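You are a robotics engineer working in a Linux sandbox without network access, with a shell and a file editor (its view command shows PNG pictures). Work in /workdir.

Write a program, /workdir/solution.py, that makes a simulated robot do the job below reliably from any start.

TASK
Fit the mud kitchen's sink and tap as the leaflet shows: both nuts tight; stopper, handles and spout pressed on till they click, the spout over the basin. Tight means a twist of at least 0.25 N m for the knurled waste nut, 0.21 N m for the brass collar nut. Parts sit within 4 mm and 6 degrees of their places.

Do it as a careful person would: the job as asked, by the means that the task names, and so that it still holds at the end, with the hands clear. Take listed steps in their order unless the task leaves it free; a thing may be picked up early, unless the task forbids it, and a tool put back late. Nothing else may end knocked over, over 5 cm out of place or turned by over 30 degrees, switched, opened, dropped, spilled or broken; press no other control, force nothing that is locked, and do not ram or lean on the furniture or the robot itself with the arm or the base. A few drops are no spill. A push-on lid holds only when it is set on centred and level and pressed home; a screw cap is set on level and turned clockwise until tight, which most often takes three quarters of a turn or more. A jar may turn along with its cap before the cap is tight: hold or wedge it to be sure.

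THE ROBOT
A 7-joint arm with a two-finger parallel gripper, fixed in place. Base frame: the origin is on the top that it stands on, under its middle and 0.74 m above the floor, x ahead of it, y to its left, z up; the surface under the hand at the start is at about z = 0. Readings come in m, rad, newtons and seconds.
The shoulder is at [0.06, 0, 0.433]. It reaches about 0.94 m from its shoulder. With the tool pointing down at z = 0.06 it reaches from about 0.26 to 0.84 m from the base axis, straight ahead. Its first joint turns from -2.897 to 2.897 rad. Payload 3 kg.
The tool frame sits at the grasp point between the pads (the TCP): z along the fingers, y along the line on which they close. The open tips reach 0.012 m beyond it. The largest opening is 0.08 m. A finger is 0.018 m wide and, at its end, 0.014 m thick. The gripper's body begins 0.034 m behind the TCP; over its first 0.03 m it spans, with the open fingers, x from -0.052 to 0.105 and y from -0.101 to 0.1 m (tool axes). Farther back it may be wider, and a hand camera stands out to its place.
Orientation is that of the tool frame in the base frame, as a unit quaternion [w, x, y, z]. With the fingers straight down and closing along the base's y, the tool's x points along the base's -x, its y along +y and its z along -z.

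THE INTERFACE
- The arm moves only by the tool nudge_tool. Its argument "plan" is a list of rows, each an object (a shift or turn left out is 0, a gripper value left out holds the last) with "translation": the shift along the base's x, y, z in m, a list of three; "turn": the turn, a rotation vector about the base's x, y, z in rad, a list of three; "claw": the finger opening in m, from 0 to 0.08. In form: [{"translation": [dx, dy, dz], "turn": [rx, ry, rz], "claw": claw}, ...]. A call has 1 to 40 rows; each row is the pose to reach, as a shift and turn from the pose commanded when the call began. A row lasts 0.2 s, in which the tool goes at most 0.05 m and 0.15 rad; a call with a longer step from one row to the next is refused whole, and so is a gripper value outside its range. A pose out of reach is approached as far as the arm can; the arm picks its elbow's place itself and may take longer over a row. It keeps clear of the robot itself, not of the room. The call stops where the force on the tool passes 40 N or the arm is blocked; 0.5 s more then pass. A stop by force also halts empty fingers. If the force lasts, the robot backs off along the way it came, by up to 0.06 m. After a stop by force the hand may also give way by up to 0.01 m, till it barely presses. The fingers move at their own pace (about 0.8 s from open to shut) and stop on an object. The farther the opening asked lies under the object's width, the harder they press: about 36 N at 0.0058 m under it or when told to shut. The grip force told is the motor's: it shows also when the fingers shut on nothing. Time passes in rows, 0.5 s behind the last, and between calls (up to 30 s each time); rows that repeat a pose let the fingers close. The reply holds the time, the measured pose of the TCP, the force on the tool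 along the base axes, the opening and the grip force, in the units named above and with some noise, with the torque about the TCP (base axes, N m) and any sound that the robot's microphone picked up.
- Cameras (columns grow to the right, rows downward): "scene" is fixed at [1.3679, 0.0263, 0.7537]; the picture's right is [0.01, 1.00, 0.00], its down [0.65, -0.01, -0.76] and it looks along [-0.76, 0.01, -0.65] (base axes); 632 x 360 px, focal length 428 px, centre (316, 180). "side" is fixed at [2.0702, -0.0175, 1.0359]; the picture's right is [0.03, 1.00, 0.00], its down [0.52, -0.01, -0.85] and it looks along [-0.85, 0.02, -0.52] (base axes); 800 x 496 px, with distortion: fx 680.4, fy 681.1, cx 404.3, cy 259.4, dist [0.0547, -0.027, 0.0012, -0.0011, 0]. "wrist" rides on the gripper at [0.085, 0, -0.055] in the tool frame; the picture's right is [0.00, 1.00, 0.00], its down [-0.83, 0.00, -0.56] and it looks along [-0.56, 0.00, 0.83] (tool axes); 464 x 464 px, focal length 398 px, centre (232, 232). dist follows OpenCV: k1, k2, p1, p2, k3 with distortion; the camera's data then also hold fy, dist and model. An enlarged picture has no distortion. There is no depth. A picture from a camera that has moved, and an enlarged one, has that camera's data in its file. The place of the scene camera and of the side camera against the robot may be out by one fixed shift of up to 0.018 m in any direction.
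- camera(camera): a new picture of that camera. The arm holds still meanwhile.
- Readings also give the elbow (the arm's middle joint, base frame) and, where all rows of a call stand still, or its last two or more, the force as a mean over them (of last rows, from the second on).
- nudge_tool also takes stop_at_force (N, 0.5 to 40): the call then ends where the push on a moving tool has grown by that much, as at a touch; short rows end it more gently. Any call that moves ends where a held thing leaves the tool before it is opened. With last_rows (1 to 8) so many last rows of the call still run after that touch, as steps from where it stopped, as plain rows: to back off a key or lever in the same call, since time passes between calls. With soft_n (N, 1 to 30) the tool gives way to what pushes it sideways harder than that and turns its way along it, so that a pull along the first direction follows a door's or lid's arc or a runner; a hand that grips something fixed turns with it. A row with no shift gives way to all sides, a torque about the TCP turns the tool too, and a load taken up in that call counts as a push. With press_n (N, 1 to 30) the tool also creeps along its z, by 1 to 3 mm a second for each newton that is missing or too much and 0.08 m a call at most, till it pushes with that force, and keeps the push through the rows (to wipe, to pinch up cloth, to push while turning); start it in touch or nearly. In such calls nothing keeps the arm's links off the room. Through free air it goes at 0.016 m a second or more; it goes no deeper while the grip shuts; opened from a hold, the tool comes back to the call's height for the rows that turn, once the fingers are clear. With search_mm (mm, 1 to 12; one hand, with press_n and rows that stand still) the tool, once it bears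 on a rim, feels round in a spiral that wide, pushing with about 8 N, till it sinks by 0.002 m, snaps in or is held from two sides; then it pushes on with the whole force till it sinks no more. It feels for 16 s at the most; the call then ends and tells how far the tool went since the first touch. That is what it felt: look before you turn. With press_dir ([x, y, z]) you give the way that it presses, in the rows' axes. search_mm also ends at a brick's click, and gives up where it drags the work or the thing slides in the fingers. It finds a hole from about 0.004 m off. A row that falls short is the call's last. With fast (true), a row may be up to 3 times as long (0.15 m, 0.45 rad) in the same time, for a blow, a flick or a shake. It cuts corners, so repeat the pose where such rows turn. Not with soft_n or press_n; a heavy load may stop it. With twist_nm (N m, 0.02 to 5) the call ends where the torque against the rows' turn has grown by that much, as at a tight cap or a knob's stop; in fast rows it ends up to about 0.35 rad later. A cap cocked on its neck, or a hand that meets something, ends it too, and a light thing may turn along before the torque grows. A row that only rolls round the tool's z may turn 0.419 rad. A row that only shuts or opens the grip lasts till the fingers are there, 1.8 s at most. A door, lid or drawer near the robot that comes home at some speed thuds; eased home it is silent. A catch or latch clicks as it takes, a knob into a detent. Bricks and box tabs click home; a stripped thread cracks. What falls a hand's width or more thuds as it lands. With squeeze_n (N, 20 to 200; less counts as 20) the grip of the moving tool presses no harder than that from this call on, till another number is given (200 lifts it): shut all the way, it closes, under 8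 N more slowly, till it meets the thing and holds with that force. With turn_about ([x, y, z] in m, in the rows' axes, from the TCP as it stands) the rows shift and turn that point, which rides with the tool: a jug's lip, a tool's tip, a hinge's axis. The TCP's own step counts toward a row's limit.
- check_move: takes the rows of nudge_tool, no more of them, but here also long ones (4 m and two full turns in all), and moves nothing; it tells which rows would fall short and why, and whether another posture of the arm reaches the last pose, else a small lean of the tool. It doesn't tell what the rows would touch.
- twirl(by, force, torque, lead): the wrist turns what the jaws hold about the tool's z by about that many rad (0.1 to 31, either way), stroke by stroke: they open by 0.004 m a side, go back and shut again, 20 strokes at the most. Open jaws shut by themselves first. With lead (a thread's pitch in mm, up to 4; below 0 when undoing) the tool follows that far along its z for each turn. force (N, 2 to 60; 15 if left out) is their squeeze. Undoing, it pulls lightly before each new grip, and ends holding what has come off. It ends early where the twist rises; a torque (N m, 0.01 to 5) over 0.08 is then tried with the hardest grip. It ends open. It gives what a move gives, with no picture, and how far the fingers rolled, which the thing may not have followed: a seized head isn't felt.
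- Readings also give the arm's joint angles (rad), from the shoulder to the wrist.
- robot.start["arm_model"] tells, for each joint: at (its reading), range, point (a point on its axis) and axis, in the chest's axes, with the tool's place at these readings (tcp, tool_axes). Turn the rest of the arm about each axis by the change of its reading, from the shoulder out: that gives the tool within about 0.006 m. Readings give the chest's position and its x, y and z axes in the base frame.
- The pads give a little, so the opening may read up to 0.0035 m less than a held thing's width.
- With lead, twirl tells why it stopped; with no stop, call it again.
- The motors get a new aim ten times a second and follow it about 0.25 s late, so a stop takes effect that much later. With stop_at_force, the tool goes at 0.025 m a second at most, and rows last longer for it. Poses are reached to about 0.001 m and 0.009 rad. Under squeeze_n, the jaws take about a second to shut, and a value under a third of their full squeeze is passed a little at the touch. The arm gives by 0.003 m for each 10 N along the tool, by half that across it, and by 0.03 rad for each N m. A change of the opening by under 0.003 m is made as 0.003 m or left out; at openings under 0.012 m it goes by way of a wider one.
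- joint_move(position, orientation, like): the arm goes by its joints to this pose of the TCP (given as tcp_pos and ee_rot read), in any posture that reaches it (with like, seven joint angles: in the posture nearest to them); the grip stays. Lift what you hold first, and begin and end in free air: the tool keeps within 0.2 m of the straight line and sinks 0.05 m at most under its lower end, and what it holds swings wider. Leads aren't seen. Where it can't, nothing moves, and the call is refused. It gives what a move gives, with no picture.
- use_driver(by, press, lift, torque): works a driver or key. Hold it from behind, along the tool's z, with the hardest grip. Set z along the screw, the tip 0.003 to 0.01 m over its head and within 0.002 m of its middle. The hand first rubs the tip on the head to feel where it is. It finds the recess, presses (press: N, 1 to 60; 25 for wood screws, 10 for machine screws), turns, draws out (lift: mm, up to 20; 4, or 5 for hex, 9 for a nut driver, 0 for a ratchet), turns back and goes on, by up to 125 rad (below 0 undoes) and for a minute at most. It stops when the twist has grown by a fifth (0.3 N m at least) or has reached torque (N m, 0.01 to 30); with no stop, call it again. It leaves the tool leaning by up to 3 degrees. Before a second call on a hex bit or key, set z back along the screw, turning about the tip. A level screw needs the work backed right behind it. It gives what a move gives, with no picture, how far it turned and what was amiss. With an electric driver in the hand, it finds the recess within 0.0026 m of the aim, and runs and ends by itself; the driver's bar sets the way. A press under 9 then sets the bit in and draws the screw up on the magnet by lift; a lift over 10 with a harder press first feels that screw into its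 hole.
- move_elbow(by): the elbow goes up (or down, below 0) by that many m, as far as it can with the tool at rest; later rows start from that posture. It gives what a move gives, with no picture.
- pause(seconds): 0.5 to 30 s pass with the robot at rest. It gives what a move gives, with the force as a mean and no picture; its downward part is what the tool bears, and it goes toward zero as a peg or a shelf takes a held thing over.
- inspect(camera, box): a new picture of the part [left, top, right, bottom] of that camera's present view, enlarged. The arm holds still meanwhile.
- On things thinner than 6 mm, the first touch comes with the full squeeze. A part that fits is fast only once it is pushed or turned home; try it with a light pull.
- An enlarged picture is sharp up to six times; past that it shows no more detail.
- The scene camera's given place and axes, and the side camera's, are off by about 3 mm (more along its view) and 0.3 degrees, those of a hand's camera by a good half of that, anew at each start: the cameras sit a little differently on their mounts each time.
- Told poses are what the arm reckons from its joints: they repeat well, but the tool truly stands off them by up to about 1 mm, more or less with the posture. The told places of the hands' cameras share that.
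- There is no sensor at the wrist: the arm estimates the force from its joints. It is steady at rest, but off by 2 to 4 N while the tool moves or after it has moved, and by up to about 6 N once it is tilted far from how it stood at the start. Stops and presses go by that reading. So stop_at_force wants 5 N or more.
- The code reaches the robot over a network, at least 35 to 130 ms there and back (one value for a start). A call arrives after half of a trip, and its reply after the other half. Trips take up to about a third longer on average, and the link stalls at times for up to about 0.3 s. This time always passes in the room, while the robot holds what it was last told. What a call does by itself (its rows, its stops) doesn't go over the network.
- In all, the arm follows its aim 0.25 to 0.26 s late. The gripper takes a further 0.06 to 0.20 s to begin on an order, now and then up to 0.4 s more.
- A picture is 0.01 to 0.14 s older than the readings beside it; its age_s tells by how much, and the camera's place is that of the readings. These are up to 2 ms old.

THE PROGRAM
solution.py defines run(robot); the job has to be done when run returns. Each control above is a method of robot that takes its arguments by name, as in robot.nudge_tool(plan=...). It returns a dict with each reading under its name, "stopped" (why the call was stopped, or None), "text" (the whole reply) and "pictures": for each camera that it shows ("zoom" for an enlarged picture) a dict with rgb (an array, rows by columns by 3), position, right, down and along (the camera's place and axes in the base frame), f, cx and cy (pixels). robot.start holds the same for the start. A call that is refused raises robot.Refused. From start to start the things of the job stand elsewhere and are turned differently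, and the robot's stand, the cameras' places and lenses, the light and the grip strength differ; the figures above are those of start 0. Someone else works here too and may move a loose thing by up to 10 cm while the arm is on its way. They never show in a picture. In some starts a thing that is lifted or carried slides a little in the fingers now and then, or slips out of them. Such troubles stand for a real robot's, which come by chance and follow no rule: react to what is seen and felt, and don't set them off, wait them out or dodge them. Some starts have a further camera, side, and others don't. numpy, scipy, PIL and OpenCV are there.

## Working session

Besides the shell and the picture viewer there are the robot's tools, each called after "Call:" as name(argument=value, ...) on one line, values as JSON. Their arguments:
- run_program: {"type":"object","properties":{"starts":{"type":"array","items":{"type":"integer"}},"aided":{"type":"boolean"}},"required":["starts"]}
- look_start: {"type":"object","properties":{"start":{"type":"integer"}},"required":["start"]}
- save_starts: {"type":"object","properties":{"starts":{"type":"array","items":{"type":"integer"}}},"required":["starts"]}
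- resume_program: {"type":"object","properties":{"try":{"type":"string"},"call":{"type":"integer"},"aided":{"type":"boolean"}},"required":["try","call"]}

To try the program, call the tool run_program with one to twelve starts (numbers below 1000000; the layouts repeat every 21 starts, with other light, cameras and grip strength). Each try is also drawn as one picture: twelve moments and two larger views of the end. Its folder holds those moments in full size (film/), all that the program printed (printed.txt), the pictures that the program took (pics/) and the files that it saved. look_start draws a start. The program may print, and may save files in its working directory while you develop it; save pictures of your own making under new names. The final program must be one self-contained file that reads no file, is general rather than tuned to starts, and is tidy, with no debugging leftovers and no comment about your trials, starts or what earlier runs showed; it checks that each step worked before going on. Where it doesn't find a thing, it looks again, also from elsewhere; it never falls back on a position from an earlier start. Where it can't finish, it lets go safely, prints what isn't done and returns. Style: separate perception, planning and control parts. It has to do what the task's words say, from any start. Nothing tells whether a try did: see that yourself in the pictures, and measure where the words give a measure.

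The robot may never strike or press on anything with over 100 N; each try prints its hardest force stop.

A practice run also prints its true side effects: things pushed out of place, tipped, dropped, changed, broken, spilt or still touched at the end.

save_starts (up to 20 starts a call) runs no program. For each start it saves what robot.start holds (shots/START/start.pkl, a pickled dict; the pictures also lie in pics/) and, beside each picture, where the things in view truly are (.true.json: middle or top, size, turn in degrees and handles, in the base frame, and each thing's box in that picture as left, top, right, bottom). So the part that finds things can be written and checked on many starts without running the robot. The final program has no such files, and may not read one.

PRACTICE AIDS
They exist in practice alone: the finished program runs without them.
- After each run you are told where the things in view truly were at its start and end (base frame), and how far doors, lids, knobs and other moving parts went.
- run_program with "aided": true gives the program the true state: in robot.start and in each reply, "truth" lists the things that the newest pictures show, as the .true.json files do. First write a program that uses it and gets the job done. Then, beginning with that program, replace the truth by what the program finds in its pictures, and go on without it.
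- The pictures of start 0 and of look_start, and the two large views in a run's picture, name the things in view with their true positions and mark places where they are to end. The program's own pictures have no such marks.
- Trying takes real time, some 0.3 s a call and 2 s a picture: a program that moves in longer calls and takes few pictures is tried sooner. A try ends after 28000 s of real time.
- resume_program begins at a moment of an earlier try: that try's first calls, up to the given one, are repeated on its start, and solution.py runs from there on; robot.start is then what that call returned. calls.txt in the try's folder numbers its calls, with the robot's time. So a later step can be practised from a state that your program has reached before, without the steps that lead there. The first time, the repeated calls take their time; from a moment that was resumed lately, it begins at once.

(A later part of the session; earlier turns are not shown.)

```bash
cd /workdir; cat src/c_perception.py src/d_finders.py
```

```text
# ======================================================================================
# Perception
# ======================================================================================

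def ramp(value, low, high):
    return np.clip((value - low) / (high - low), 0, 1)


class View:
    """A wrist picture with the tool's pose; `mount` is the camera's pose on the tool."""

    def __init__(self, picture, tool, opening, mount):
        self.rgb = picture["rgb"]
        self.focal, self.centre = picture["f"], np.array([picture["cx"], picture["cy"]])
        self.tool, self.opening, self.camera = tool, opening, tool @ mount
        self.size = np.array(self.rgb.shape[1::-1])
        self.tone = cv2.GaussianBlur(np.log(self.rgb.astype(np.float32) + 25), (0, 0), 0.7)

    def project(self, points, camera=None):
        camera = self.camera if camera is None else camera
        local = (points - place(camera)) @ camera[:3, :3]
        return self.centre + self.focal * local[..., :2] / np.maximum(local[..., 2:], MM)

    def holds(self, pixels, border=3):
        return ((pixels > border) & (pixels < self.size - border)).all(-1)

    def on_level(self, pixels, height):
        """The points at that height which the pixels show."""
        rays = np.insert((pixels - self.centre) / self.focal, 2, 1, axis=-1) @ self.camera[:3, :3].T
        return place(self.camera) + rays * (height - self.camera[2, 3]) / np.minimum(rays[..., 2:], -0.1)

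    def pixel_size(self, points):
        return norm(points - place(self.camera), axis=-1) / self.focal

    @staticmethod
    def sample(image, pixels):
        """The image's values at a two-dimensional array of pixel places."""
        return cv2.remap(image, (pixels - 0.5).astype(np.float32), None, cv2.INTER_LINEAR,
                         borderMode=cv2.BORDER_REPLICATE)

    def sees(self, points, solids):
        """Which of the points lie in the picture and are not hidden by solids or fingers."""
        rays = unit(place(self.camera) - points)
        steps = np.r_[0.5, np.arange(2, 30, 2), np.arange(30, 150, 4)] * MM
        way = points[:, None] + steps[:, None] * rays[:, None]
        hidden = (distance_to(solids, way, MM) < -0.2 * MM).any(1)
        pixels = self.project(points)
        return self.holds(pixels) & ~hidden & (self.sample(self.finger_mask(), pixels[None])[0] < 0.1)

    def covered(self, solids, frame):
        """The pixels that the solids of a thing at that pose cover."""
        mask = np.zeros(self.rgb.shape[:2], np.uint8)
        for solid in solids:
            pixels = self.project(carry(frame, solid.corners())).clip(-9000, 9000)
            cv2.fillConvexPoly(mask, cv2.convexHull(pixels.astype(np.int32)), 1)
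        return cv2.dilate(mask, np.ones((5, 5))) > 0

    def finger_mask(self):
        return self.covered(finger_solids(self.opening), self.tool).astype(np.float32)

    def colour(self, name):
        """How well each pixel matches the named colour, from 0 to 1."""
        rgb = cv2.GaussianBlur(self.rgb.astype(np.float32), (0, 0), 0.6) + 8
        red, blue = np.log(rgb[..., 0] / rgb[..., 1]), np.log(rgb[..., 2] / rgb[..., 1])
        bright = rgb.max(-1)
        plain = ramp(red, -0.42, -0.22) * ramp(red, 0.4, 0.2) * ramp(np.abs(blue), 0.36, 0.2)
        return {
            "red": lambda: ramp(red, 0.45, 0.7),
            "blue": lambda: ramp(blue, 0.22, 0.42),
            "brass": lambda: ramp(blue, -0.2, -0.55) * ramp(red, 0.65, 0.45),
            "steel": lambda: plain * ramp(bright, 45, 75),
            "black": lambda: ramp(red, -0.45, -0.25) * ramp(red, 0.45, 0.25) * ramp(bright, 85, 60),
            "no table": lambda: 1 - self.colour("table"),
            "table": lambda: ramp(red, -0.2, -0.4) * ramp(blue, 0.36, 0.22),
        }[name]().astype(np.float32)


class Outline:
    """The edges of a shape that one view shows, when the shape stands about at a pose."""

    def __init__(self, shape, frame, view, screens=()):
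        rows = np.vstack(shape.edges)
        points, ways, tube = rows[:, :3], rows[:, 3:6], rows[:, 6:]
        side = tube * unit(np.cross(ways, points - place(inv(frame) @ view.camera)))
        both = tube[:, 0] > 0
        points = np.vstack([points + side, (points - side)[both]])
        ways = np.vstack([ways, ways[both]])
        seen = view.sees(carry(frame, points), shape.solids_at(frame) + list(screens))
        self.view, self.points, self.ways = view, points[seen], ways[seen]

    def __len__(self):
        return len(self.points)

    def pixels(self, frame):
        return self.view.project(carry(frame, self.points))

    def normals(self, frame):
        along = unit(self.view.project(carry(frame, self.points + 0.1 * MM * self.ways)) - self.pixels(frame))
        return along[..., ::-1] * (-1, 1)

    def strength(self, frames, gap):
        """How clearly each point lies on an edge (0 to 1), for each of a stack of poses."""
        pixels, normals = self.pixels(frames), gap * self.normals(frames)
        step = norm(self.view.sample(self.view.tone, pixels + normals)
                    - self.view.sample(self.view.tone, pixels - normals), axis=-1)
        return step ** 2 / (step ** 2 + EDGE_STEP ** 2)

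    def match(self, frame, reach):
        """For each point the best edge within `reach` pixels: its place, normal and weight."""
        pixels, normals = self.pixels(frame), self.normals(frame)
        offsets = np.arange(-reach - 2, reach + 2.1, 0.5)
        profile = self.view.sample(self.view.tone, pixels[:, None] + offsets[:, None] * normals[:, None])
        slope = 6 * norm(gaussian_filter1d(profile, 1.2, axis=1, order=1, mode="nearest"), axis=-1)
        peaks = (slope[:, 1:-1] > slope[:, :-2]) & (slope[:, 1:-1] >= slope[:, 2:])
        merit = peaks * np.sqrt(slope[:, 1:-1]) * np.exp(-(offsets[1:-1] / reach) ** 2)
        rows, best = np.arange(len(self)), merit.argmax(1) + 1
        left, peak, right = (slope[rows, best + k] for k in (-1, 0, 1))
        offset = offsets[best] + (0.25 * (left - right) / np.minimum(left - 2 * peak + right, -1e-6)).clip(-0.5, 0.5)
        weight = peaks[rows, best - 1] * peak ** 2 / (peak ** 2 + EDGE_STEP ** 2)
        return pixels + offset[:, None] * normals, normals, weight


EDGE_STEP = 0.15          # the change of log colour across an edge that counts as half clear


def outlines_of(shape, frame, views, screens=()):
    return [outline for view in views if len(outline := Outline(shape, frame, view, screens)) >= 12]


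def moved(frame, pivot, change):
    """The frame after a shift and a turn (six numbers) in the pivot's axes, about its origin."""
    return pivot @ pose(change[:3], change[3:]) @ inv(pivot) @ frame


def refine(shape, frame, views, leeway, pivot, screens=(), reaches=(6, 4, 2.5, 2)):
    """Draws the shape's edges onto the pictures' edges.

    `leeway` says how far it may well shift and turn in the pivot's axes. Returns the pose
    and the share of its edges that the pictures bear out."""
    leeway = np.asarray(leeway, float)
    free = np.flatnonzero(leeway)
    scaled, support = np.zeros(len(free)), 0.0

    def frame_at(values):
        change = np.zeros(6)
        change[free] = values * leeway[free]
        return moved(frame, pivot, change)

    outlines = outlines_of(shape, frame, views, screens)
    if not outlines:
        return frame, 0.0
    for reach in reaches:
        found = [outline.match(frame_at(scaled), reach) for outline in outlines]
        targets, normals, weights = (np.concatenate(column) for column in zip(*found))

        def misses(values):
            pixels = np.concatenate([outline.pixels(frame_at(values)) for outline in outlines])
            return ((pixels - targets) * normals).sum(1)

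        slopes = np.array([(misses(scaled + 0.01 * e) - misses(scaled)) / 0.01 for e in np.eye(len(free))])
        for _ in range(3):
            miss = misses(scaled)
            trust = weights / (1 + (miss / (0.4 * reach)) ** 2) ** 2 * 30 * len(outlines) / len(miss)
            scaled = scaled - np.linalg.solve((slopes * trust) @ slopes.T + np.eye(len(free)),
                                              (slopes * trust) @ miss + scaled)
        support = np.mean(weights * ramp(np.abs(misses(scaled)), 2.5, 1.2))
    return frame_at(scaled), support


def fit(shape, frame, views, leeway, pivot=None, screens=(), search=None):
    """Like `refine`, after trying a grid of poses out to `search` either way."""
    pivot = level(place(frame), yaw_of(frame)) if pivot is None else pivot
    search = np.asarray(leeway if search is None else search, float)
    outlines = outlines_of(shape, frame, views, screens)
    if not outlines:
        return frame, 0.0
    middle = carry(frame, outlines[0].points)
    lever = np.sqrt(np.mean(norm(middle - place(pivot), axis=1) ** 2))
    spans = search * np.r_[1, 1, 1, [lever] * 3] / outlines[0].view.pixel_size(middle.mean(0))
    pitch = 3.0
    while np.prod(2 * np.ceil(spans / pitch) + 1) > 2500:
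        pitch *= 1.15
    grid = np.array(list(itertools.product(*[np.linspace(-limit, limit, 2 * int(np.ceil(span / pitch)) + 1)
                                             for limit, span in zip(search, spans)])))
    changes = np.tile(np.eye(4), (len(grid), 1, 1))
    changes[:, :3, :3], changes[:, :3, 3] = Rotation.from_rotvec(grid[:, 3:]).as_matrix(), grid[:, :3]
    frames = pivot @ changes @ inv(pivot) @ frame
    merit = sum(outline.strength(frames, 0.6 * pitch).mean(1) for outline in outlines)
    results = []
    for _ in range(4):
        best = merit.argmax()
        results.append(refine(shape, frames[best], views, leeway, pivot, screens, (1.5 * pitch, pitch, 2.5, 2)))
        merit[(np.abs(grid - grid[best]) * spans <= 1.5 * pitch * search).all(1)] = -1
    best = max(results, key=lambda result: result[1])[0]
    return refine(shape, best, views, leeway, pivot, screens, (2.5, 2))


def find_worktop(view):
    """The worktop's pose from its red and blue dots, or None."""
    def dots(colour):
        _, _, stats, middles = cv2.connectedComponentsWithStats((view.colour(colour) > 0.4).astype(np.uint8))
        points = view.on_level(middles + 0.5, DECK * MM)
        radii = np.sqrt(stats[:, cv2.CC_STAT_AREA] / np.pi) * view.pixel_size(points)
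        return points[np.abs(radii / MM - DOT_RADIUS) < 3.5]

    results = []
    for red, blue in itertools.product(dots("red"), dots("blue")):
        if abs(apart(red, blue) / MM - (DOTS["blue"] - DOTS["red"])) < 10:
            yaw = np.arctan2(red[0] - blue[0], blue[1] - red[1])
            frame = level((red + blue) / 2, yaw) @ pose((-STEM_LINE * MM, 0, -DECK * MM))
            results.append(fit(WORKTOP, frame, [view], (0.006, 0.006, 0, 0, 0, 0.03)))
    frame, support = max(results, key=lambda result: result[1], default=(None, 0))
    return frame if support > 0.4 else None


def calibrate(views, worktop, mount):
    """The worktop's pose and the camera's true mount, from views of the worktop all round."""
    leeway = np.array([0.01, 0.01, 0.001, 0.002, 0.002, 0.03] + [0.004] * 3 + [0.006] * 3)

    def poses(values):
        change = values * leeway
        return worktop @ pose(change[:3], change[3:6]), mount @ pose(change[6:9], change[9:])

    def misses(values):
        frame, camera = poses(values)
        return np.concatenate([((o.view.project(carry(frame, o.points), o.view.tool @ camera) - targets)
                                * normals).sum(1) * weights for o, (targets, normals, weights) in found] + [values])

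    values = np.zeros(12)
    for reach in (10, 6, 4, 3, 2, 2):
        frame, camera = poses(values)
        for view in views:
            view.camera = view.tool @ camera
        found = [(o, o.match(frame, reach)) for o in outlines_of(WORKTOP, frame, views)]
        values = least_squares(misses, values, loss="cauchy", f_scale=reach / 4).x
    return poses(values)


def find_leaflet(views, worktop):
    """The leaflet stands behind the worktop; it is told by the table's colour round its face."""
    def face(across, up):
        return np.array([(LEAFLET_TOP[0] * u, y, LEAFLET_TOP[1] * u) for y in across for u in up]) * MM

    width, height = np.linspace(-195, 195, 9), np.linspace(0.05, 0.95, 6)
    inner = np.vstack([face(width, (0.05, 0.5, 0.95)), face((-195, 195), height)])
    outer = np.vstack([face(width, (0,)) + 0.015 * EX, face((-225, 225), height)])
    frames = np.array([worktop @ level((x, y, 0), yaw) for x in np.arange(-0.42, -0.15, 0.01)
                       for y in np.arange(-0.22, 0.221, 0.01) for yaw in np.arange(-0.6, 0.61, 0.05)])
    merit = 0
    for view in views:
        table = view.colour("table") - 0.5
        table[view.covered(finger_solids(view.opening), view.tool) | view.covered(WORKTOP.solids, worktop)] = 0
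        table = cv2.copyMakeBorder(table[1:-1, 1:-1], 1, 1, 1, 1, cv2.BORDER_CONSTANT, value=0)
        merit += (view.sample(table, view.project(carry(frames, outer))).mean(1)
                  - view.sample(table, view.project(carry(frames, inner))).mean(1))
    screens = WORKTOP.solids_at(worktop)
    return fit(LEAFLET, frames[np.argmax(merit)], views, (0.012, 0.015, 0, 0, 0, 0.05), screens=screens)


CELL = 2 * MM


def stencils(shape):
    """For each way that the shape may be turned: its area seen from above, and a band round it."""
    skin = shape.skin(CELL)
    reach = apart(skin, 0).max()
    middle = int(reach / CELL) + 8
    for yaw in np.arange(0, min(shape.period, np.pi) or 1e-3, 0.008 / reach):
        area = np.zeros((2 * middle + 1,) * 2, np.float32)
        area[tuple(np.round(carry(level((0, 0, 0), yaw), skin)[:, :2] / CELL).astype(int).T + middle)] = 1
        area = cv2.morphologyEx(area, cv2.MORPH_CLOSE, np.ones((2, 2)), anchor=(0, 0))
        band = cv2.dilate(area, np.ones((11, 11))) - cv2.dilate(area, np.ones((3, 3)))
        yield yaw, area / area.sum(), band / band.sum()


def colour_matches(shape, view, height, possible, count=3):
    """The best places (match, pose) for the shape, standing at that height, going by its colour."""
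    middle = view.on_level(view.centre, height + shape.top)
    steps = np.arange(-0.8, 0.8, CELL / norm(middle - place(view.camera))) * norm(middle - place(view.camera))
    cells = middle + steps[:, None, None] * EX + steps[None, :, None] * EY
    pixels = view.project(cells)
    shown = view.holds(pixels) & (view.sample(view.finger_mask(), pixels) < 0.5)
    colour = view.sample(view.colour(shape.colour), pixels) * shown
    doubt = np.where(shown, colour, 0.5).astype(np.float32)
    yaws, matches = [], []
    for yaw, area, band in stencils(shape):
        yaws.append(yaw)
        matches.append(cv2.filter2D(colour, -1, area) * (1 - cv2.filter2D(doubt, -1, band)) ** 2)
    best, which = np.max(matches, 0) * possible(cells - shape.top * UP), np.argmax(matches, 0)
    results = []
    for _ in range(count):
        cell = np.unravel_index(best.argmax(), best.shape)
        results.append((best[cell], level(cells[cell] - shape.top * UP, yaws[which[cell]])))
        best[apart(cells, cells[cell]) < 0.03] = 0
    return results


def find_part(shape, views, heights, screens, possible):
    """The likeliest pose for an upright part, and its merit from 0 to 1."""
    matches = [(match, frame, view) for view in views for height in heights
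               for match, frame in colour_matches(shape, view, height, possible) if match > 0.15]
    turn = 0.012 / apart(shape.skin(), 0).max() if shape.period else 0
    best = None, 0.0
    for match, frame, view in sorted(matches, key=lambda entry: -entry[0])[:5]:
        for yaw in (0, np.pi) if shape.period > np.pi else (0,):
            found, support = fit(shape, frame @ level((0, 0, 0), yaw), [view], (0.005, 0.005, 0, 0, 0, turn),
                                 screens=screens)
            if (merit := support * np.sqrt(match)) > best[1]:
                best = found, merit
    return best


def colour_share(shape, frame, view, screens=()):
    """How well the part's top has its colour, if it stands at that pose."""
    skin = shape.skin(4 * MM)
    points = carry(frame, skin[np.abs(skin[:, 2] - shape.top) < 2.5 * MM])
    points = points[view.sees(points, shape.solids_at(frame) + list(screens))]
    return view.sample(view.colour(shape.colour), view.project(points)[None]).mean() if len(points) else 0.0


class Scene:
    """What has been seen: the worktop, the leaflet, the wooden rests and the parts."""

    def __init__(self):
        self.worktop = None
        self.parts = {}
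        self.others = {"unexplored": [box((-2000, 2000), (-2000, 2000), (0, 280))]}

    def solids(self, without=None):
        parts = [SHAPES[name].solids_at(frame) for name, frame in self.parts.items() if name != without]
        return sum([*self.others.values(), *parts], [TABLE])

    def screens(self, without=None):
        return [solid for key, solids in self.others.items() if key != "unexplored" for solid in solids] + [
            solid for name, frame in self.parts.items() if name != without for solid in SHAPES[name].solids_at(frame)]

    def set_worktop(self, frame):
        self.worktop, self.others["worktop"] = frame, WORKTOP.solids_at(frame)

    def seat(self, name, height=None):
        x, y, z = PARTS[name].seat
        return self.worktop @ level(np.array([x, y, z if height is None else height]) * MM, PARTS[name].turn)

    def offset(self, name):
        """How far the part is from its seat: sideways, upwards and by its angle."""
        frame, period = inv(self.seat(name)) @ self.parts[name], SHAPES[name].period
        turn = abs(wrap(yaw_of(frame), period)) if period else 0
        return apart(place(frame), 0), frame[2, 3], max(tilt_of(frame), turn)

    def is_set_on(self, name):
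        if name not in self.parts:
            return False
        aside, above, angle = self.offset(name)
        low = above < (PARTS[name].set_on - PARTS[name].seat[2] + 3) * MM
        return low and (aside < 0.02 if name == "basin" else aside < 4 * MM and angle < 0.15)

    def is_home(self, name):
        """The seal may still sit up its tube; the nut takes it down."""
        aside, above, angle = self.offset(name)
        return self.is_set_on(name) and aside < 4 * MM and (name == "seal" or above < 3 * MM and angle < 0.07)

    def on_table(self, points):
        x, y, _ = np.moveaxis(carry(inv(self.worktop), points), -1, 0)
        free = distance_to(self.others["worktop"] + self.others.get("leaflet", []), points * (1, 1, 0), 0.01) > 0.008
        return free & (np.hypot(x, y) > 0.12) & (np.abs(x + 0.13) < 0.33) & (np.abs(y) < 0.65)

    def search(self, name, views):
        """Looks for a loose part all over the views, and notes where it is."""
        screens = self.others["worktop"] + self.others.get("leaflet", [])
        shape = BOARD_WITH_SPOUT if name == "spout" else SHAPES[name]
        frame, merit = find_part(shape, views, [REST_HEIGHT.get(name, 0)], screens, self.on_table)
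        note("search", name, merit, frame)
        if merit < (0.45 if name == "spout" else 0.55):
            return False
        if name == "spout":
            self.others["board"] = [solid.at(frame) for solid in BOARD]
            frame = frame @ SPOUT_ON_BOARD
        if name == "seal":
            self.others["seal rest"] = [solid.at(level(place(frame) * (1, 1, 0))) for solid in SEAL_REST]
        self.parts[name] = frame
        return True

    def confirm(self, name, views, leeway, search=None, pivot=None, shape=None):
        """Looks for a part about where it was last known, and notes where it is."""
        shape, screens = shape or SHAPES[name], self.screens(name)
        turns = (1, 1, 1, 1, 1, bool(shape.period))
        frame, support = fit(shape, self.parts[name], views, np.multiply(leeway, turns), pivot, screens,
                             None if search is None else np.multiply(search, turns))
        colour = max(colour_share(shape, frame, view, screens) for view in views)
        note("confirm", name, support, colour, frame, self.parts[name], pivot, views)
        if support < 0.4 or colour < 0.3:
            return False
        self.parts[name] = frame
        return True
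```

```bash
cd /workdir; cat src/e_planning.py src/g_control.py
```

```text
# ======================================================================================
# Planning
# ======================================================================================

class Kinematics:
    """The arm's joints, for whole stacks of postures. The elbow is always planned upright."""

    def __init__(self, start):
        model = start["arm_model"]
        chest = np.array(start["chest position"])
        self.zero, self.limits = np.array(model["at"]), np.array(model["range"])
        self.points, self.axes = np.array(model["point"]) + chest, unit(np.array(model["axis"]))
        self.tool = tool_pose(start)
        self.shoulder = self.points[0]

    def forward(self, joints):
        """The tool's poses, and each joint's axis and a point on it."""
        turn, shift = np.tile(np.eye(3), (len(joints), 1, 1)), np.zeros((len(joints), 3))
        axes, points = [], []
        for axis, point, angle in zip(self.axes, self.points, (joints - self.zero).T):
            axes.append(turn @ axis)
            points.append(turn @ point + shift)
            turn = turn @ Rotation.from_rotvec(np.outer(angle, axis)).as_matrix()
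            shift = points[-1] - turn @ point
        frames = np.tile(np.eye(4), (len(joints), 1, 1))
        frames[:, :3, :3], frames[:, :3, 3] = turn, shift
        return frames @ self.tool, np.stack(axes, 1), np.stack(points, 1)

    def azimuth(self, points):
        return np.arctan2(points[..., 1] - self.shoulder[1], points[..., 0] - self.shoulder[0])

    def solve(self, tools):
        """Joints for each tool pose, and how far they stay from their ends (below 0: out of reach)."""
        tools = np.asarray(tools)
        azimuth = self.azimuth(place(tools) - 0.21 * tools[:, :3, 2])
        middle = self.limits[6].mean()
        roll = middle + wrap(azimuth - np.arctan2(-tools[:, 0, 1], tools[:, 1, 1]) - middle)
        joints = np.c_[azimuth, np.tile([0.4, 0, 2.0, 0, 0.8], (len(tools), 1)), roll]
        for _ in range(30):
            reached, axes, points = self.forward(joints)
            turn = Rotation.from_matrix(tools[:, :3, :3] @ np.swapaxes(reached[:, :3, :3], 1, 2)).as_rotvec()
            error = np.c_[place(tools) - place(reached), turn]
            if np.abs(error).max() < 1e-4:
                break
            slopes = np.concatenate([np.cross(axes, place(reached)[:, None] - points), axes], 2)
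            slopes[:, 2] = 0
            step = slopes @ np.linalg.solve(np.swapaxes(slopes, 1, 2) @ slopes + 2e-4 * np.eye(6), error[..., None])
            joints += step[..., 0] / np.maximum(1, np.abs(step).max(1) / 0.4)
        joints[:, 6] = middle + wrap(joints[:, 6] - middle)
        slack = np.minimum(joints - self.limits[:, 0], self.limits[:, 1] - joints)
        slack[:, 3] = np.minimum(slack[:, 3], joints[:, 3] - STRAIGHTEST_ELBOW)
        return joints, np.where(np.abs(error).max(1) < 5e-4, slack.min(1), -1.0)

    def link_balls(self, joints):
        """Middles of balls of LINK_RADIUS that cover the forearm and the wrist."""
        tools, axes, points = self.forward(joints)
        elbow, wrist, across = points[:, 3], points[:, 5], axes[:, 5]
        balls = [wrist + share * (elbow - wrist) + side * across
                 for share in (0, 0.15, 0.3, 0.45) for side in (-0.005, 0.07)]
        balls += [wrist + share * (elbow - wrist) for share in (0.6, 0.8, 1)]
        balls += [place(tools) - back * tools[:, :3, 2] for back in (0.17, 0.21, 0.24)]
        return np.stack(balls, 1)


def tool_pose(reading):
    w, x, y, z = reading["ee_rot"]
    return pose(reading["tcp_pos"], Rotation.from_quat([x, y, z, w]).as_rotvec())


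STRAIGHTEST_ELBOW = 0.75
LINK_RADIUS = 0.06
JOINT_SLACK = 0.06
FAR = 0.08                # clearances beyond this are not told apart
PATH_CLEARANCE = 0.02
HAND_SKIN = np.vstack([solid.skin(10 * MM) for solid in HAND])
NO_LOAD = np.zeros((0, 3))


def hand_skin(opening, load=NO_LOAD):
    return np.vstack([HAND_SKIN, load] + [solid.skin(5 * MM) for solid in finger_solids(opening)])


GRIP_GAP = -0.5 * MM
APPROACH = 0.06           # from this far back the hand looks at a part before it takes it
LIFT = 0.04
HOVER = 0.015             # from this far over its seat a part is lined up
BASIN_WALL = 0.245        # its slope


def grips(name):
    """The ways to hold a part: a cost and the tool's pose in the part's frame."""
    height = PARTS[name].grip * MM
    leans = (0, 0.2, -0.2, 0.4, -0.4, 0.6, -0.6, 0.8, -0.8)
    around = np.arange(0, 2 * np.pi, np.pi / 12)
    if name == "basin":
        return [(4 * abs(lean), level((0, 0, 0), turn) @ hand_down((0.0766, 0, height), -side * np.pi / 2, lean,
                                                                   side * BASIN_WALL))
                for turn in around for side in (-1, 1) for lean in leans[:5]]
    if name == "spout":
        riser = [(3 * abs(lean), hand_down((0.002, 0, height), yaw, lean * np.cos(yaw)))
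                 for yaw in (0, np.pi) for lean in leans if lean >= 0]
        return riser + [(1.5 + abs(lean) + abs(roll), hand_down((0.048, 0, 0.1075), yaw, lean, roll))
                        for yaw in (0, np.pi) for lean in leans[:7] for roll in leans]
    yaws = {"gasket": (0, np.pi), "bridge": (0, np.pi)}.get(name, around[3::6] if "handle" in name else around)
    shifts = {"gasket": (0, 0.05, -0.05, 0.062, -0.062)}.get(name, (0,))
    return [(3 * abs(lean) + 10 * abs(shift),
             hand_down((shift, 0, height + 0.012 * (np.cos(lean) - 1) + 0.0095 * abs(np.sin(lean))), yaw, lean))
            for yaw in yaws for shift in shifts for lean in leans]


def is_upright(name, grip):
    """Whether the tool stands on the part's axis, as it must for turning or pressing it."""
    return tilt_of(grip) < 0.05 and apart(place(grip), 0) < (5 if name == "spout" else 2.5) * MM


class Planner:
    def __init__(self, start):
        self.arm = Kinematics(start)

    def clearance(self, joints, skin, solids):
        """For each posture, the gap between the solids and the hand's skin or the arm."""
        tools = self.arm.forward(joints)[0]
        hand = distance_to(list(solids) + ROBOT_STAND, carry(tools, skin), FAR).min(1)
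        links = distance_to(solids, self.arm.link_balls(joints), FAR + LINK_RADIUS).min(1)
        return np.minimum(hand, links - LINK_RADIUS)

    def via(self, tool, height):
        """Joints that hold the tool at the height, as nearly over its place as they can."""
        outward = heading(self.arm.azimuth(place(tool)))
        rise = max(0, height - tool[2, 3]) * UP
        shifts = sorted(np.arange(-0.24, 0.25, 0.02), key=abs)
        joints, slack = self.arm.solve([shifted(tool, rise + shift * outward) for shift in shifts])
        return joints[np.argmax(np.minimum(slack, 0.15))]

    def route(self, start, goal, skin, solids):
        """Tool poses from start to goal, with their clearances, over the lowest way that is free."""
        ends, slack = self.arm.solve([start, goal])
        if slack[1] < 0:
            raise Trouble("a place is out of reach")
        gaps = self.clearance(ends, skin, solids)
        lowest = min(start[2, 3], goal[2, 3])
        best = None
        for height in [None] + list(np.arange(lowest + 0.03, 0.52, 0.035)):
            stations = ends if height is None else [ends[0], self.via(start, height), self.via(goal, height), ends[1]]
            joints = np.vstack([np.linspace(a, b, 2 + int(np.abs(b - a).max() / 0.03))[:-1]
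                                for a, b in zip(stations, stations[1:])] + [ends[1]])
            tools = self.arm.forward(joints)[0]
            gap = self.clearance(joints, skin, solids)
            needed = np.min([g - MM + 0.15 * norm(place(tools) - place(end), axis=1)
                             for g, end in zip(gaps, (start, goal))], axis=0).clip(max=PATH_CLEARANCE)
            spare = (gap - needed).min()
            if best is None or spare > best[0]:
                best = spare, gap.min(), tools, gap
            if spare >= 0:
                break
        spare, least, tools, gap = best
        if spare < 0 and least < min(5 * MM, gaps.min() - MM):
            raise Trouble("no way is free")
        tools[-1] = goal
        return tools, gap

    def choose(self, options, skin, solids, gap, accept=lambda index: True):
        """The index of the best of the options (cost, tool poses) that is in reach, clear of
        the solids by the gap and accepted; None if there is none."""
        counts = np.cumsum([0] + [len(tools) for _, tools in options])
        joints, slack = self.arm.solve([tool for _, tools in options for tool in tools])
        slack = np.minimum.reduceat(slack, counts[:-1])
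        costs = np.array([cost for cost, _ in options]) + 2 * ramp(slack, 0.3, 0) ** 2
        best, lowest = None, np.inf
        for index in np.argsort(costs):
            if slack[index] >= JOINT_SLACK and costs[index] < lowest:
                least = self.clearance(joints[counts[index]:counts[index + 1]], skin, solids).min()
                cost = costs[index] + ramp(least, gap + 0.015, gap)
                if least >= gap and cost < lowest and accept(index):
                    best, lowest = index, cost
        return best

    def effort(self, start, tools):
        """A small cost for the way that the joints have to go."""
        joints = self.arm.solve([start, *tools])[0]
        return 0.1 * np.abs(joints[1:] - joints[0]).max(1)

    def nearest(self, start, tools, skin, solids):
        """Of like tool poses, the one that suits the arm best."""
        best = self.choose([(effort, [tool]) for effort, tool in zip(self.effort(start, tools), tools)], skin, solids, 0)
        if best is None:
            raise Trouble("a place is out of reach")
        return tools[best]

    def viewpoint(self, start, mount, target, distance, solids, screens, bearing=None, slant=0.0):
        """A tool pose whose camera looks at the target from the distance: if it can, along the
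        bearing and slanted that much from straight down."""
        tools, costs = [], []
        camera_tilt = tilt_of(mount)
        for yaw in np.arange(0, 2 * np.pi, np.pi / 8) + (bearing or 0.0):
            for lean in slant + np.array([0, -0.2, 0.2, -0.4, 0.4]):
                tool = hand_down((0, 0, 0), yaw, camera_tilt - lean)
                camera = tool @ mount
                tools.append(shifted(tool, target - distance * camera[:3, 2] - place(camera)))
                costs.append(3 * abs(lean - slant) + (0 if bearing is None else 1.5 * abs(wrap(yaw - bearing))))
        costs = costs + self.effort(start, tools)

        def in_sight(index):
            sight = np.linspace(target, place(tools[index] @ mount), 40)[10:]
            return distance_to(screens + ROBOT_STAND, sight, 0.01).min() >= 0.01

        best = self.choose([(c, [t]) for c, t in zip(costs, tools)], hand_skin(0.08), solids, PATH_CLEARANCE, in_sight)
        if best is None:
            raise Trouble("no viewpoint is in reach")
        return tools[best]

    def grip(self, start, scene, name, upright):
        """A tool pose in the part's frame that takes it where it lies and can bring it to its seat."""
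        frame, opening = scene.parts[name], PARTS[name].opening * MM
        choices = [(cost, grip) for cost, grip in grips(name) if not upright or is_upright(name, grip)]
        tools = [frame @ grip for _, grip in choices]
        efforts = self.effort(start, tools)
        options = [(cost + effort, [tool, tool @ pose(-APPROACH * UP), shifted(tool, LIFT * UP)])
                   for (cost, _), effort, tool in zip(choices, efforts, tools)]
        solids = [solid for solid in scene.solids(name) if solid is not TABLE]
        best = self.choose(options, hand_skin(opening), solids, GRIP_GAP,
                           lambda index: upright or self.seat(tools[index], scene, name, choices[index][1]) is not None)
        if best is None:
            raise Trouble(f"the {name} cannot be gripped where it lies")
        return choices[best][1]

    def seat(self, start, scene, name, grip):
        """Of the part's like poses on its seat, the one that suits the arm best; None if none does."""
        part = PARTS[name]
        turns = np.arange(0, 2 * np.pi - 0.01, SHAPES[name].period or np.pi / 8)
        cant = pose(turn=part.cant * unit(np.cross(place(grip), UP)))
        seats = [scene.seat(name, part.set_on) @ level((0, 0, 0), turn) @ cant for turn in turns]
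        rise = (part.over - part.set_on) * MM + HOVER
        efforts = self.effort(start, [seat @ grip for seat in seats])
        options = [(effort, [shifted(seat @ grip, height * UP) for height in (0.004, rise)])
                   for effort, seat in zip(efforts, seats)]
        opening = part.width if name == "basin" else part.opening
        best = self.choose(options, hand_skin(opening * MM), scene.solids(name), 0)
        return None if best is None else seats[best]


# ======================================================================================
# Control
# ======================================================================================

class Hand:
    """The robot's controls, in poses. `aim` is the pose that was last commanded."""

    def __init__(self, robot):
        self.robot = robot
        self.reading = robot.start
        self.aim = self.tool
        picture = robot.start["pictures"]["wrist"]
        axes = Rotation.from_matrix(np.c_[picture["right"], picture["down"], picture["along"]])
        self.mount = inv(self.tool) @ pose(picture["position"], axes.as_rotvec())
        self.clicks = 0

    @property
    def tool(self):
        return tool_pose(self.reading)

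    @property
    def opening(self):
        return self.reading["gripper_width"]

    def call(self, control, **arguments):
        try:
            self.reading = getattr(self.robot, control)(**arguments)
        except self.robot.Refused as refusal:
            raise Trouble(f"{control} was refused: {refusal}") from None
        self.clicks += any(sound in str(self.reading.get("heard", "")) for sound in ("snap", "click"))
        return self.reading["stopped"]

    def look(self):
        self.call("pause", seconds=0.5)
        return View(self.robot.camera(camera="wrist")["pictures"]["wrist"], self.tool, self.opening, self.mount)

    def rows(self, tools, claw=None):
        grip = {} if claw is None else {"claw": float(claw)}
        return [{"translation": (place(tool) - place(self.aim)).tolist(),
                 "turn": turn_between(self.aim, tool).tolist(), **grip} for tool in tools]

    def run(self, tools, claw=None, **options):
        """Runs through the poses, one row each. Returns why it was stopped, if it was."""
        tools = list(tools)
        while tools:
            count = 1
            while count < min(40, len(tools)) and norm(turn_between(self.aim, tools[count])) < 2.6:
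                count += 1
            stopped = self.call("nudge_tool", plan=self.rows(tools[:count], claw), **options)
            self.aim, tools = tools[count - 1], tools[count:]
            if stopped or "out of reach" in self.reading["text"]:
                self.aim = self.tool
                return stopped or "out of reach"
        return None

    def line(self, goal, step, claw=None, **options):
        """Goes straight to the goal, by at most that step in each row."""
        count = max(norm(place(goal) - place(self.aim)) / step, norm(turn_between(self.aim, goal)) / 0.08)
        shares = np.linspace(0, 1, 2 + int(count))[1:]
        return self.run([blend(self.aim, goal, share) for share in shares], claw, **options)

    def glide(self, goal, step=0.015, claw=None):
        """A straight move through air that is known to be free."""
        stopped = self.line(goal, step, claw)
        if stopped:
            raise Trouble(f"a move was stopped: {stopped}")

    def follow(self, tools, gaps, claw=None):
        """Follows a planned route, the more slowly the nearer it passes things."""
        steps = np.clip(0.008 + 0.45 * gaps, 0.01, 0.04)
        rows, last = [], self.aim
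        for tool, ahead, step in zip(tools, tools[1:], steps):
            if norm(place(ahead) - place(last)) > step or norm(turn_between(last, ahead)) > 3.2 * step:
                rows.append(tool)
                last = tool
        stopped = self.run(rows + [tools[-1]], claw)
        if stopped:
            raise Trouble(f"a move was stopped: {stopped}")

    def jump(self, tool, joints):
        """Goes by the joints, into the given posture."""
        x, y, z, w = Rotation.from_matrix(tool[:3, :3]).as_quat().tolist()
        stopped = self.call("joint_move", position=place(tool).tolist(), orientation=[w, x, y, z],
                            like=joints.tolist())
        self.aim = self.tool if stopped else tool
        if stopped:
            raise Trouble(f"a move was stopped: {stopped}")

    def lower(self, goal, stages, force):
        """Goes down to the goal in stages, taking out the arm's sideways error after each.
        Returns why it was stopped, if it was."""
        error = np.zeros(6)
        for height in np.linspace(self.aim[2, 3], goal[2, 3], stages + 1)[1:]:
            stage = shifted(goal, (height - goal[2, 3]) * UP)
            stopped = self.line(moved(stage, pose(place(stage)), error), 0.004, stop_at_force=force)
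            if stopped:
                return stopped
            error += 0.6 * np.r_[(place(stage) - place(self.tool)) * (1, 1, 0), turn_between(self.tool, stage)]
        return None

    def sink(self, depth, force, step=0.004):
        """Goes straight down by the depth, or until the force grows by that much."""
        return self.line(shifted(self.aim, -depth * UP), step, stop_at_force=force)

    def rise(self, height):
        self.glide(shifted(self.aim, height * UP), 0.008)

    def fingers(self, opening):
        if abs(opening - self.opening) > MM or opening == 0:
            self.run([self.aim] * 4, opening)

    def press(self, force):
        """Pushes on along the fingers with that force."""
        self.run([self.aim] * 8, press_n=force)
        self.aim = self.tool

    def twirl(self, torque, lead):
        """Turns a nut down its thread. Returns why it was stopped, if it was."""
        stopped = self.call("twirl", by=25, force=15, torque=torque, lead=lead)
        self.aim = self.tool
        return stopped
```

```bash
cd /workdir; cat src/h_job.py; cat dev/build.sh dev/mk.sh dev/r1.py dev/s.sh dev/harness.py
```

```text
# ======================================================================================
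# The job
# ======================================================================================

ATTEMPTS = 3
TOUCH = 7                 # the growth of the force that counts as a touch
THREAD_LEAD = 1.5
PRESSES = (12, 20, 26, 30)
SURVEY_SPOTS = ((-0.08, -0.33), (-0.2, 0.0), (-0.06, 0.3))
SPARE_SPOTS = ((0.05, -0.35), (-0.22, -0.45), (-0.2, 0.3), (0.05, 0.35), (-0.1, 0.5))


class Fitter:
    def __init__(self, robot):
        self.hand, self.planner, self.scene = Hand(robot), Planner(robot.start), Scene()
        self.held = None          # the name of the part in the fingers
        self.grip = None          # the tool's pose in that part's frame

    # ---- moving and looking ----

    def travel(self, goal, opening=None):
        """Goes to the goal by a free way. Where there is room it sets the elbow upright and
        changes the opening."""
        hand = self.hand
        load = carry(inv(self.grip), SHAPES[self.held].skin()) if self.held else NO_LOAD
        skin = hand_skin(hand.opening, load if opening is None else hand_skin(opening))
        tools, gaps = self.planner.route(hand.aim, goal, skin, self.scene.solids(self.held))
        roomy = np.flatnonzero(gaps >= 0.04)
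        if len(roomy):
            hand.follow(tools[:roomy[-1] + 1], gaps, opening)
            if abs(hand.reading["joint angles"][2]) > 0.25:
                hand.jump(hand.aim, self.planner.arm.solve([hand.aim])[0][0])
            tools, gaps = tools[roomy[-1] + 1:], gaps[roomy[-1] + 1:]
        if len(tools):
            hand.follow(tools, gaps, opening)
        if opening is not None:
            hand.fingers(opening)

    def view(self, target, distance, bearing=None, slant=0.0):
        self.travel(self.planner.viewpoint(self.hand.aim, self.hand.mount, target, distance, self.scene.solids(),
                                           self.scene.screens(), bearing, slant), 0.08)
        return self.hand.look()

    def views(self, targets, distance):
        """Pictures from above of those of the targets that can be looked at."""
        for target in targets:
            try:
                yield self.view(target, distance)
            except Trouble as trouble:
                print(f"a view is left out: {trouble}")

    def survey(self):
        """Finds the worktop, the leaflet and the parts, and calibrates the camera on the way."""
        scene, hand = self.scene, self.hand
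        sweep = [radius * heading(np.radians(angle)) for radius in (0.52, 0.68)
                 for angle in (30, 0, -35, 60, -65, 95, -95)]
        worktop = next((frame for frame in map(find_worktop, self.views(sweep, 0.58)) if frame is not None), None)
        if worktop is None:
            raise Trouble("the worktop is not to be seen")
        scene.set_worktop(worktop)

        overview = list(self.views([spot(worktop, *at) for at in SURVEY_SPOTS], 0.56))
        leaflet, support = find_leaflet(overview, worktop)
        note("leaflet", support, leaflet)
        if support < 0.5:
            overview += self.views([spot(worktop, -0.25, y) for y in (-0.25, 0.25)], 0.62)
            leaflet, support = find_leaflet(overview, worktop)
        scene.others["leaflet"] = LEAFLET.solids_at(leaflet)
        scene.others["unexplored"] = [box((-2000, 2000), (-2000, 2000), (0, 135))]

        middle = spot(worktop, -0.07, 0, DECK * MM)
        around = [self.view(middle, 0.27, yaw_of(worktop) + k * np.pi / 2, 0.55) for k in range(4)]
        worktop, hand.mount = calibrate(around + overview, worktop, hand.mount)
        note("calibrated", worktop, hand.mount)
        scene.set_worktop(worktop)

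        missing = [name for name in PARTS if not scene.search(name, overview)]
        for view in self.views([spot(worktop, *at) for at in SPARE_SPOTS if missing], 0.45):
            missing = [name for name in missing if not scene.search(name, [view])]
            if not missing:
                break
        del scene.others["unexplored"]

    def search(self, name):
        """Looks for a part afresh: round where it was, then all over the table."""
        last = self.scene.parts.pop(name, None)
        near = [] if last is None else [place(last) * (1, 1, 0)]
        for view in self.views(near + [spot(self.scene.worktop, *at) for at in SURVEY_SPOTS + SPARE_SPOTS], 0.42):
            if self.scene.search(name, [view]):
                return
        raise Trouble(f"the {name} is not to be seen")

    # ---- taking, carrying and letting go ----

    def take(self, name, upright=False):
        """Closes the fingers on a part, wherever it is by then."""
        scene, hand, part = self.scene, self.hand, PARTS[name]
        for _ in range(4):
            if name not in scene.parts:
                self.search(name)
            loose = np.array([0, 0, 0.002, 0.03, 0.03, 0]) * (scene.parts[name][2, 3] > 0.03)
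            grip = self.planner.grip(hand.aim, scene, name, upright)
            planned = scene.parts[name] @ grip
            self.travel(planned @ pose(-APPROACH * UP), part.opening * MM)
            if not scene.confirm(name, [hand.look()], loose + (0.006, 0.006, 0, 0, 0, 0.08)):
                self.search(name)
                continue
            tool = scene.parts[name] @ grip
            if norm(place(tool) - place(planned)) > 0.004:
                continue
            hand.glide(tool @ pose(-0.04 * UP), 0.01)
            stopped = hand.line(tool, 0.005, stop_at_force=TOUCH + 3)
            if stopped or not scene.confirm(name, [hand.look()], loose + (0.002, 0.002, 0, 0, 0, 0.02)):
                hand.glide(tool @ pose(-APPROACH * UP), 0.008)
                continue
            if apart(place(scene.parts[name] @ grip), place(hand.tool)) > 1.2 * MM:
                hand.glide(scene.parts[name] @ grip, 0.004)
            hand.fingers(part.width * MM if name == "seal" else 0)
            self.held, self.grip = name, inv(scene.parts[name]) @ hand.tool
            return self.check_hold()
        raise Trouble(f"the fingers do not get at the {name}")

    def check_hold(self):
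        name = self.held
        if abs(self.hand.opening / MM - PARTS[name].width) > 3:
            self.held = None
            self.hand.fingers(PARTS[name].opening * MM)
            raise Trouble(f"the {name} is not in the fingers")

    def measure_hold(self):
        """Sees how the part sits in the fingers."""
        self.check_hold()
        name, view = self.held, self.hand.look()
        frame = self.scene.parts[name] = view.tool @ inv(self.grip)
        if name == "seal":
            self.scene.parts[name] = frame @ level((0, 0, 0), yaw_of(self.grip))
            seen = self.scene.confirm(name, [view], (0.004, 0.0003, 0, 0, 0, 0), None, view.tool, SQUEEZED_SEAL)
        else:
            seen = self.scene.confirm(name, [view], (0.003, 0.001, 0.003, 0.02, 0.06, 0.02),
                                      (0.005, 0, 0.005, 0, 0.12, 0), view.tool)
        if not seen:
            raise Trouble(f"the {name} is not seen in the fingers")
        self.grip = inv(self.scene.parts[name]) @ view.tool

    def release(self, name):
        """Opens the fingers, if they hold the part, and draws them back."""
        if self.held:
            self.held, self.scene.parts[name] = None, self.hand.tool @ inv(self.grip)
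            opening = min(PARTS[name].opening, PARTS[name].width + 30) * MM
            if self.hand.opening < opening:
                sag = (opening - self.hand.opening) / 2 * abs(self.hand.aim[2, 1])
                self.hand.run([shifted(self.hand.aim, sag * UP)] * 4, opening)
            self.hand.glide(shifted(self.hand.aim, 0.05 * UP) if name == "basin" else self.hand.aim @ pose(-0.05 * UP),
                            0.01)

    def height(self):
        """Of the held part's foot over the table, in mm."""
        return (inv(self.scene.worktop) @ self.hand.tool @ inv(self.grip))[2, 3] / MM

    def set_on(self, name):
        """Carries the held part over its seat, lines it up and lowers it until it rests."""
        scene, hand, part = self.scene, self.hand, PARTS[name]
        seat = self.planner.seat(hand.aim, scene, name, self.grip)
        if seat is None:
            raise Trouble(f"the {name} cannot be brought to its seat in this grip")

        def tool_at(height):
            return shifted(seat, (height - part.set_on) * MM * UP) @ self.grip

        self.travel(tool_at(part.over + HOVER / MM))
        self.measure_hold()
        if not hand.lower(tool_at(part.entry + 1.5), 4, TOUCH):
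            hand.sink((self.height() - part.set_on + (0 if name == "seal" else 7)) * MM, TOUCH)
        scene.parts[name] = hand.tool @ inv(self.grip)
        note("set on", name, self.height(), place(inv(seat) @ scene.parts[name]) / MM)
        if self.height() > part.set_on + 3:
            raise Trouble(f"the {name} does not go onto its seat")

    # ---- fixing ----

    def hold_upright(self, name):
        """Holds a part that is set on with the tool on its axis, true to its seat."""
        if self.held and is_upright(name, self.grip):
            return
        self.release(name)
        self.take(name, upright=True)
        seat = self.scene.seat(name, self.height())
        period = SHAPES[name].period
        turn = yaw_of(inv(seat) @ self.scene.parts[name])
        self.hand.glide(seat @ level((0, 0, 0), turn - wrap(turn, period) if period else turn) @ self.grip, 0.002)

    def screw(self, name):
        part = PARTS[name]
        self.hold_upright(name)
        self.hand.press(10)
        for _ in range(6):
            stopped = self.hand.twirl(part.torque, THREAD_LEAD)
            if stopped:
                break
        height = self.height()
        note("screwed", name, height, stopped)
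        self.release(name)
        if "torque asked" not in str(stopped) or height > part.seat[2] + 2.5:
            raise Trouble(f"the {name} is not tight")

    def click(self, name):
        self.hold_upright(name)
        clicks = self.hand.clicks
        for force in PRESSES:
            self.hand.press(force)
            if self.hand.clicks > clicks:
                break
        note("clicked", name, self.height(), force, self.hand.clicks - clicks)
        self.hand.run([self.hand.aim])
        self.release(name)
        if self.hand.clicks == clicks:
            raise Trouble(f"the {name} has not clicked")

    def flatten(self, name):
        """Pushes the gasket down: held by its middle past the stems' shoulders, then with the
        fingertips on either side."""
        scene, hand = self.scene, self.hand
        if scene.offset(name)[1] > 0.016:
            self.hold_upright(name)
            hand.sink((self.height() - 108) * MM, 22, 0.003)
            note("pushed", self.height())
            self.release(name)
            if scene.offset(name)[1] > 0.022:
                raise Trouble("the gasket sticks on the stems")
        self.release(name)
        for along in (0.034, -0.034):
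            tools = [scene.seat(name) @ hand_down((along, 0, 0.055), yaw) for yaw in (0, np.pi)]
            self.travel(self.planner.nearest(hand.aim, tools, hand_skin(0.004), scene.solids(name)), 0.004)
            hand.sink(0.043, 16, 0.003)
            note("flatten", hand.tool[2, 3])
            hand.rise(0.04)
        scene.parts[name] = scene.seat(name)

    def centre(self, name):
        """Lets the basin drop in. If it lies on top of the drain, pushes it over from inside."""
        scene, hand = self.scene, self.hand
        if self.held:
            return self.release(name)
        way = place(scene.seat(name)) - place(scene.parts[name])
        frame = level(place(scene.worktop), np.arctan2(way[1], way[0]))
        tools = [frame @ hand_down((0.045, 0, 0.135), yaw) for yaw in (0, np.pi)]
        above = self.planner.nearest(hand.aim, tools, hand_skin(0.004), scene.solids())
        self.travel(above, 0.004)
        hand.sink(0.021, TOUCH)
        hand.line(shifted(hand.aim, 0.024 * frame[:3, 0]), 0.002, stop_at_force=12)
        hand.glide(above, 0.006)

    # ---- the steps ----

    def inspect(self, name):
        """Looks how a part sits on its seat."""
        part, scene = PARTS[name], self.scene
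        seat = scene.seat(name, (part.seat[2] + part.set_on) / 2)
        distance = 0.3 if name in ("basin", "gasket", "bridge", "spout") else 0.2
        view = self.view(spot(seat, z=SHAPES[name].top / 2), distance, slant=0.6)
        scene.parts[name] = seat
        rise = ((part.set_on - part.seat[2]) / 2 + 3) * MM
        if not scene.confirm(name, [view], (0.003, 0.003, 0.004, 0.05, 0.05, 0.05), (0.003, 0.003, rise, 0, 0, 0)):
            del scene.parts[name]
            raise Trouble(f"the {name} is not seen on its seat")
        note("inspect", name, scene.offset(name))

    def attempt(self, name):
        if not self.held and not self.scene.is_set_on(name):
            self.take(name)
            self.hand.rise(LIFT)
            if name == "basin":
                self.grip = droop(self.grip)
            self.measure_hold()
        if self.held:
            self.set_on(name)
        getattr(self, PARTS[name].fixing)(name)
        self.inspect(name)
        if not self.scene.is_home(name):
            raise Trouble(f"the {name} is not home")

    def install(self, name):
        for _ in range(ATTEMPTS):
            try:
                return self.attempt(name)
            except Trouble as trouble:
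                print(f"{trouble}; trying again")
                self.recover(name)
        raise Trouble(f"the {name} could not be fitted")

    def recover(self, name):
        self.hand.line(shifted(self.hand.tool, 0.03 * UP), 0.005, stop_at_force=20)
        if self.held:
            try:
                self.measure_hold()
            except Trouble:
                self.held = None
                self.hand.fingers(PARTS[name].opening * MM)
                self.scene.parts.pop(name, None)


def droop(grip):
    side = np.sign(place(grip) @ grip[:3, 1])
    return grip @ pose(turn=(side * 0.087, 0, 0))
cd /workdir; cat src/[a-z]_*.py > dev/prog.py
cd /workdir; sh dev/build.sh; cat dev/prog.py dev/harness.py dev/$1.py > solution.py; python -c "import ast;ast.parse(open('solution.py').read())"
def body(tap):
    f=Fitter(tap); f.survey()
    for name in PARTS:
        say('=====',name); f.install(name)
def run(robot): devrun(robot,body)
cd /workdir; d=${1:-$(ls -d runs/* | tail -1)}; grep -v '^   ' $d/say.txt | sed 's/  */ /g; s/\[ /[/g; s/confirm //; s/array//g' | cut -c1-150


import pickle as _pk
def say(*a):
    with open('say.txt','a') as f: print(*a,file=f)
np.set_printoptions(precision=3,suppress=True,linewidth=220)
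class Tap:
    """records every call; replays an earlier record first if given"""
    def __init__(s,robot,replay=None,upto=0):
        s.r=robot; s.Refused=robot.Refused if robot else RuntimeError; s.log=[]; s.old=[]; s.start=robot.start if robot else None
        if replay:
            d=_pk.load(open(replay,'rb')); s.start=d['start']; s.old=d['calls'][:upto]
    def __getattr__(s,name):
        def f(**k):
            n=len(s.log)
            if n<len(s.old):
                nm,k0,r=s.old[n]
                assert nm==name,(n,nm,name)
                k=k0
            else:
                try: r=getattr(s.r,name)(**k)
                except s.Refused as e: r=e
            s.log.append((name,k,r))
            if isinstance(r,Exception): say(n+1,name,'REFUSED',r); raise r
            if 'tcp_pos' in r and name!='pause':
                known=('clock','tcp_pos','ee_rot','wrist_force','moment','gripper_width','grasp_force','joint angles','elbow','chest position','chest axes',"joints allow a turn about the tool's z of",'mean force','stops so far')
                extra=[l[:160] for l in r['text'].split('\n') if l.split(':')[0] not in known]
                say('  ',n+1,name[:5],len(k.get('plan',[])),{a:b for a,b in k.items() if a not in('plan','like','position','orientation')} or '','t%.0f'%r['clock'],np.round(np.array(r['tcp_pos'])*1e3,1),'F',r['wrist_force'],'w',r['gripper_width'],'q3 %.2f q5 %.2f'%(r['joint angles'][2],r['joint angles'][4]),*extra)
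            return r
        return f
    def save(s): _pk.dump(dict(start=s.start,calls=s.log),open('calls.pkl','wb'))
NOTES=[]; TAP=[None]
def _p(f): return np.round(place(f)*1e3,1)
def note(kind,*a):
    n=len(TAP[0].log) if TAP[0] else 0
    if kind=='confirm':
        name,sup,col,f,old,pivot,vs=a; R=(old if pivot is None else pivot)[:3,:3]
        NOTES.append((n,name,f,[v.camera for v in vs]))
        say('*',n,'confirm',name,'sup %.2f col %.2f'%(sup,col),_p(f),'d',np.round((place(f)-place(old))@R*1e3,1),'r',np.round(turn_between(old,f)@R,3))
    elif kind=='search': say('*',n,'search',a[0],'%.2f'%a[1],None if a[2] is None else (_p(a[2]),round(float(np.degrees(yaw_of(a[2]))))))
    elif kind=='local': NOTES.append((n,'worktop',a[1],[a[3].camera])); say('*',n,'local %.2f'%a[0],np.round(place(inv(a[2])@a[1])*1e3,2))
    elif kind=='calibrated': say('*',n,'W',_p(a[0]),np.degrees(turn_between(np.eye(4),a[0])),'mount',_p(a[1])); NOTES.append((n,'calib',a[0],a[1]))
    elif kind=='leaflet': say('*',n,'leaflet %.2f'%a[0],_p(a[1]))
    else: say('*',n,kind,*[np.round(x,4) if isinstance(x,(float,tuple,np.ndarray)) else x for x in a])
def devrun(robot,body,replay=None,upto=0):
    import traceback,time,builtins
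    tap=TAP[0]=Tap(robot,replay,upto); t=time.time()
    globals()['print']=lambda *a,**k: builtins.print(*a,**k) if k else (say('#',*a),builtins.print(*a))
    try: body(tap)
    except Exception: say(traceback.format_exc())
    finally:
        say('real time %.0f'%(time.time()-t)); tap.save(); _pk.dump(NOTES,open('notes.pkl','wb'))
```

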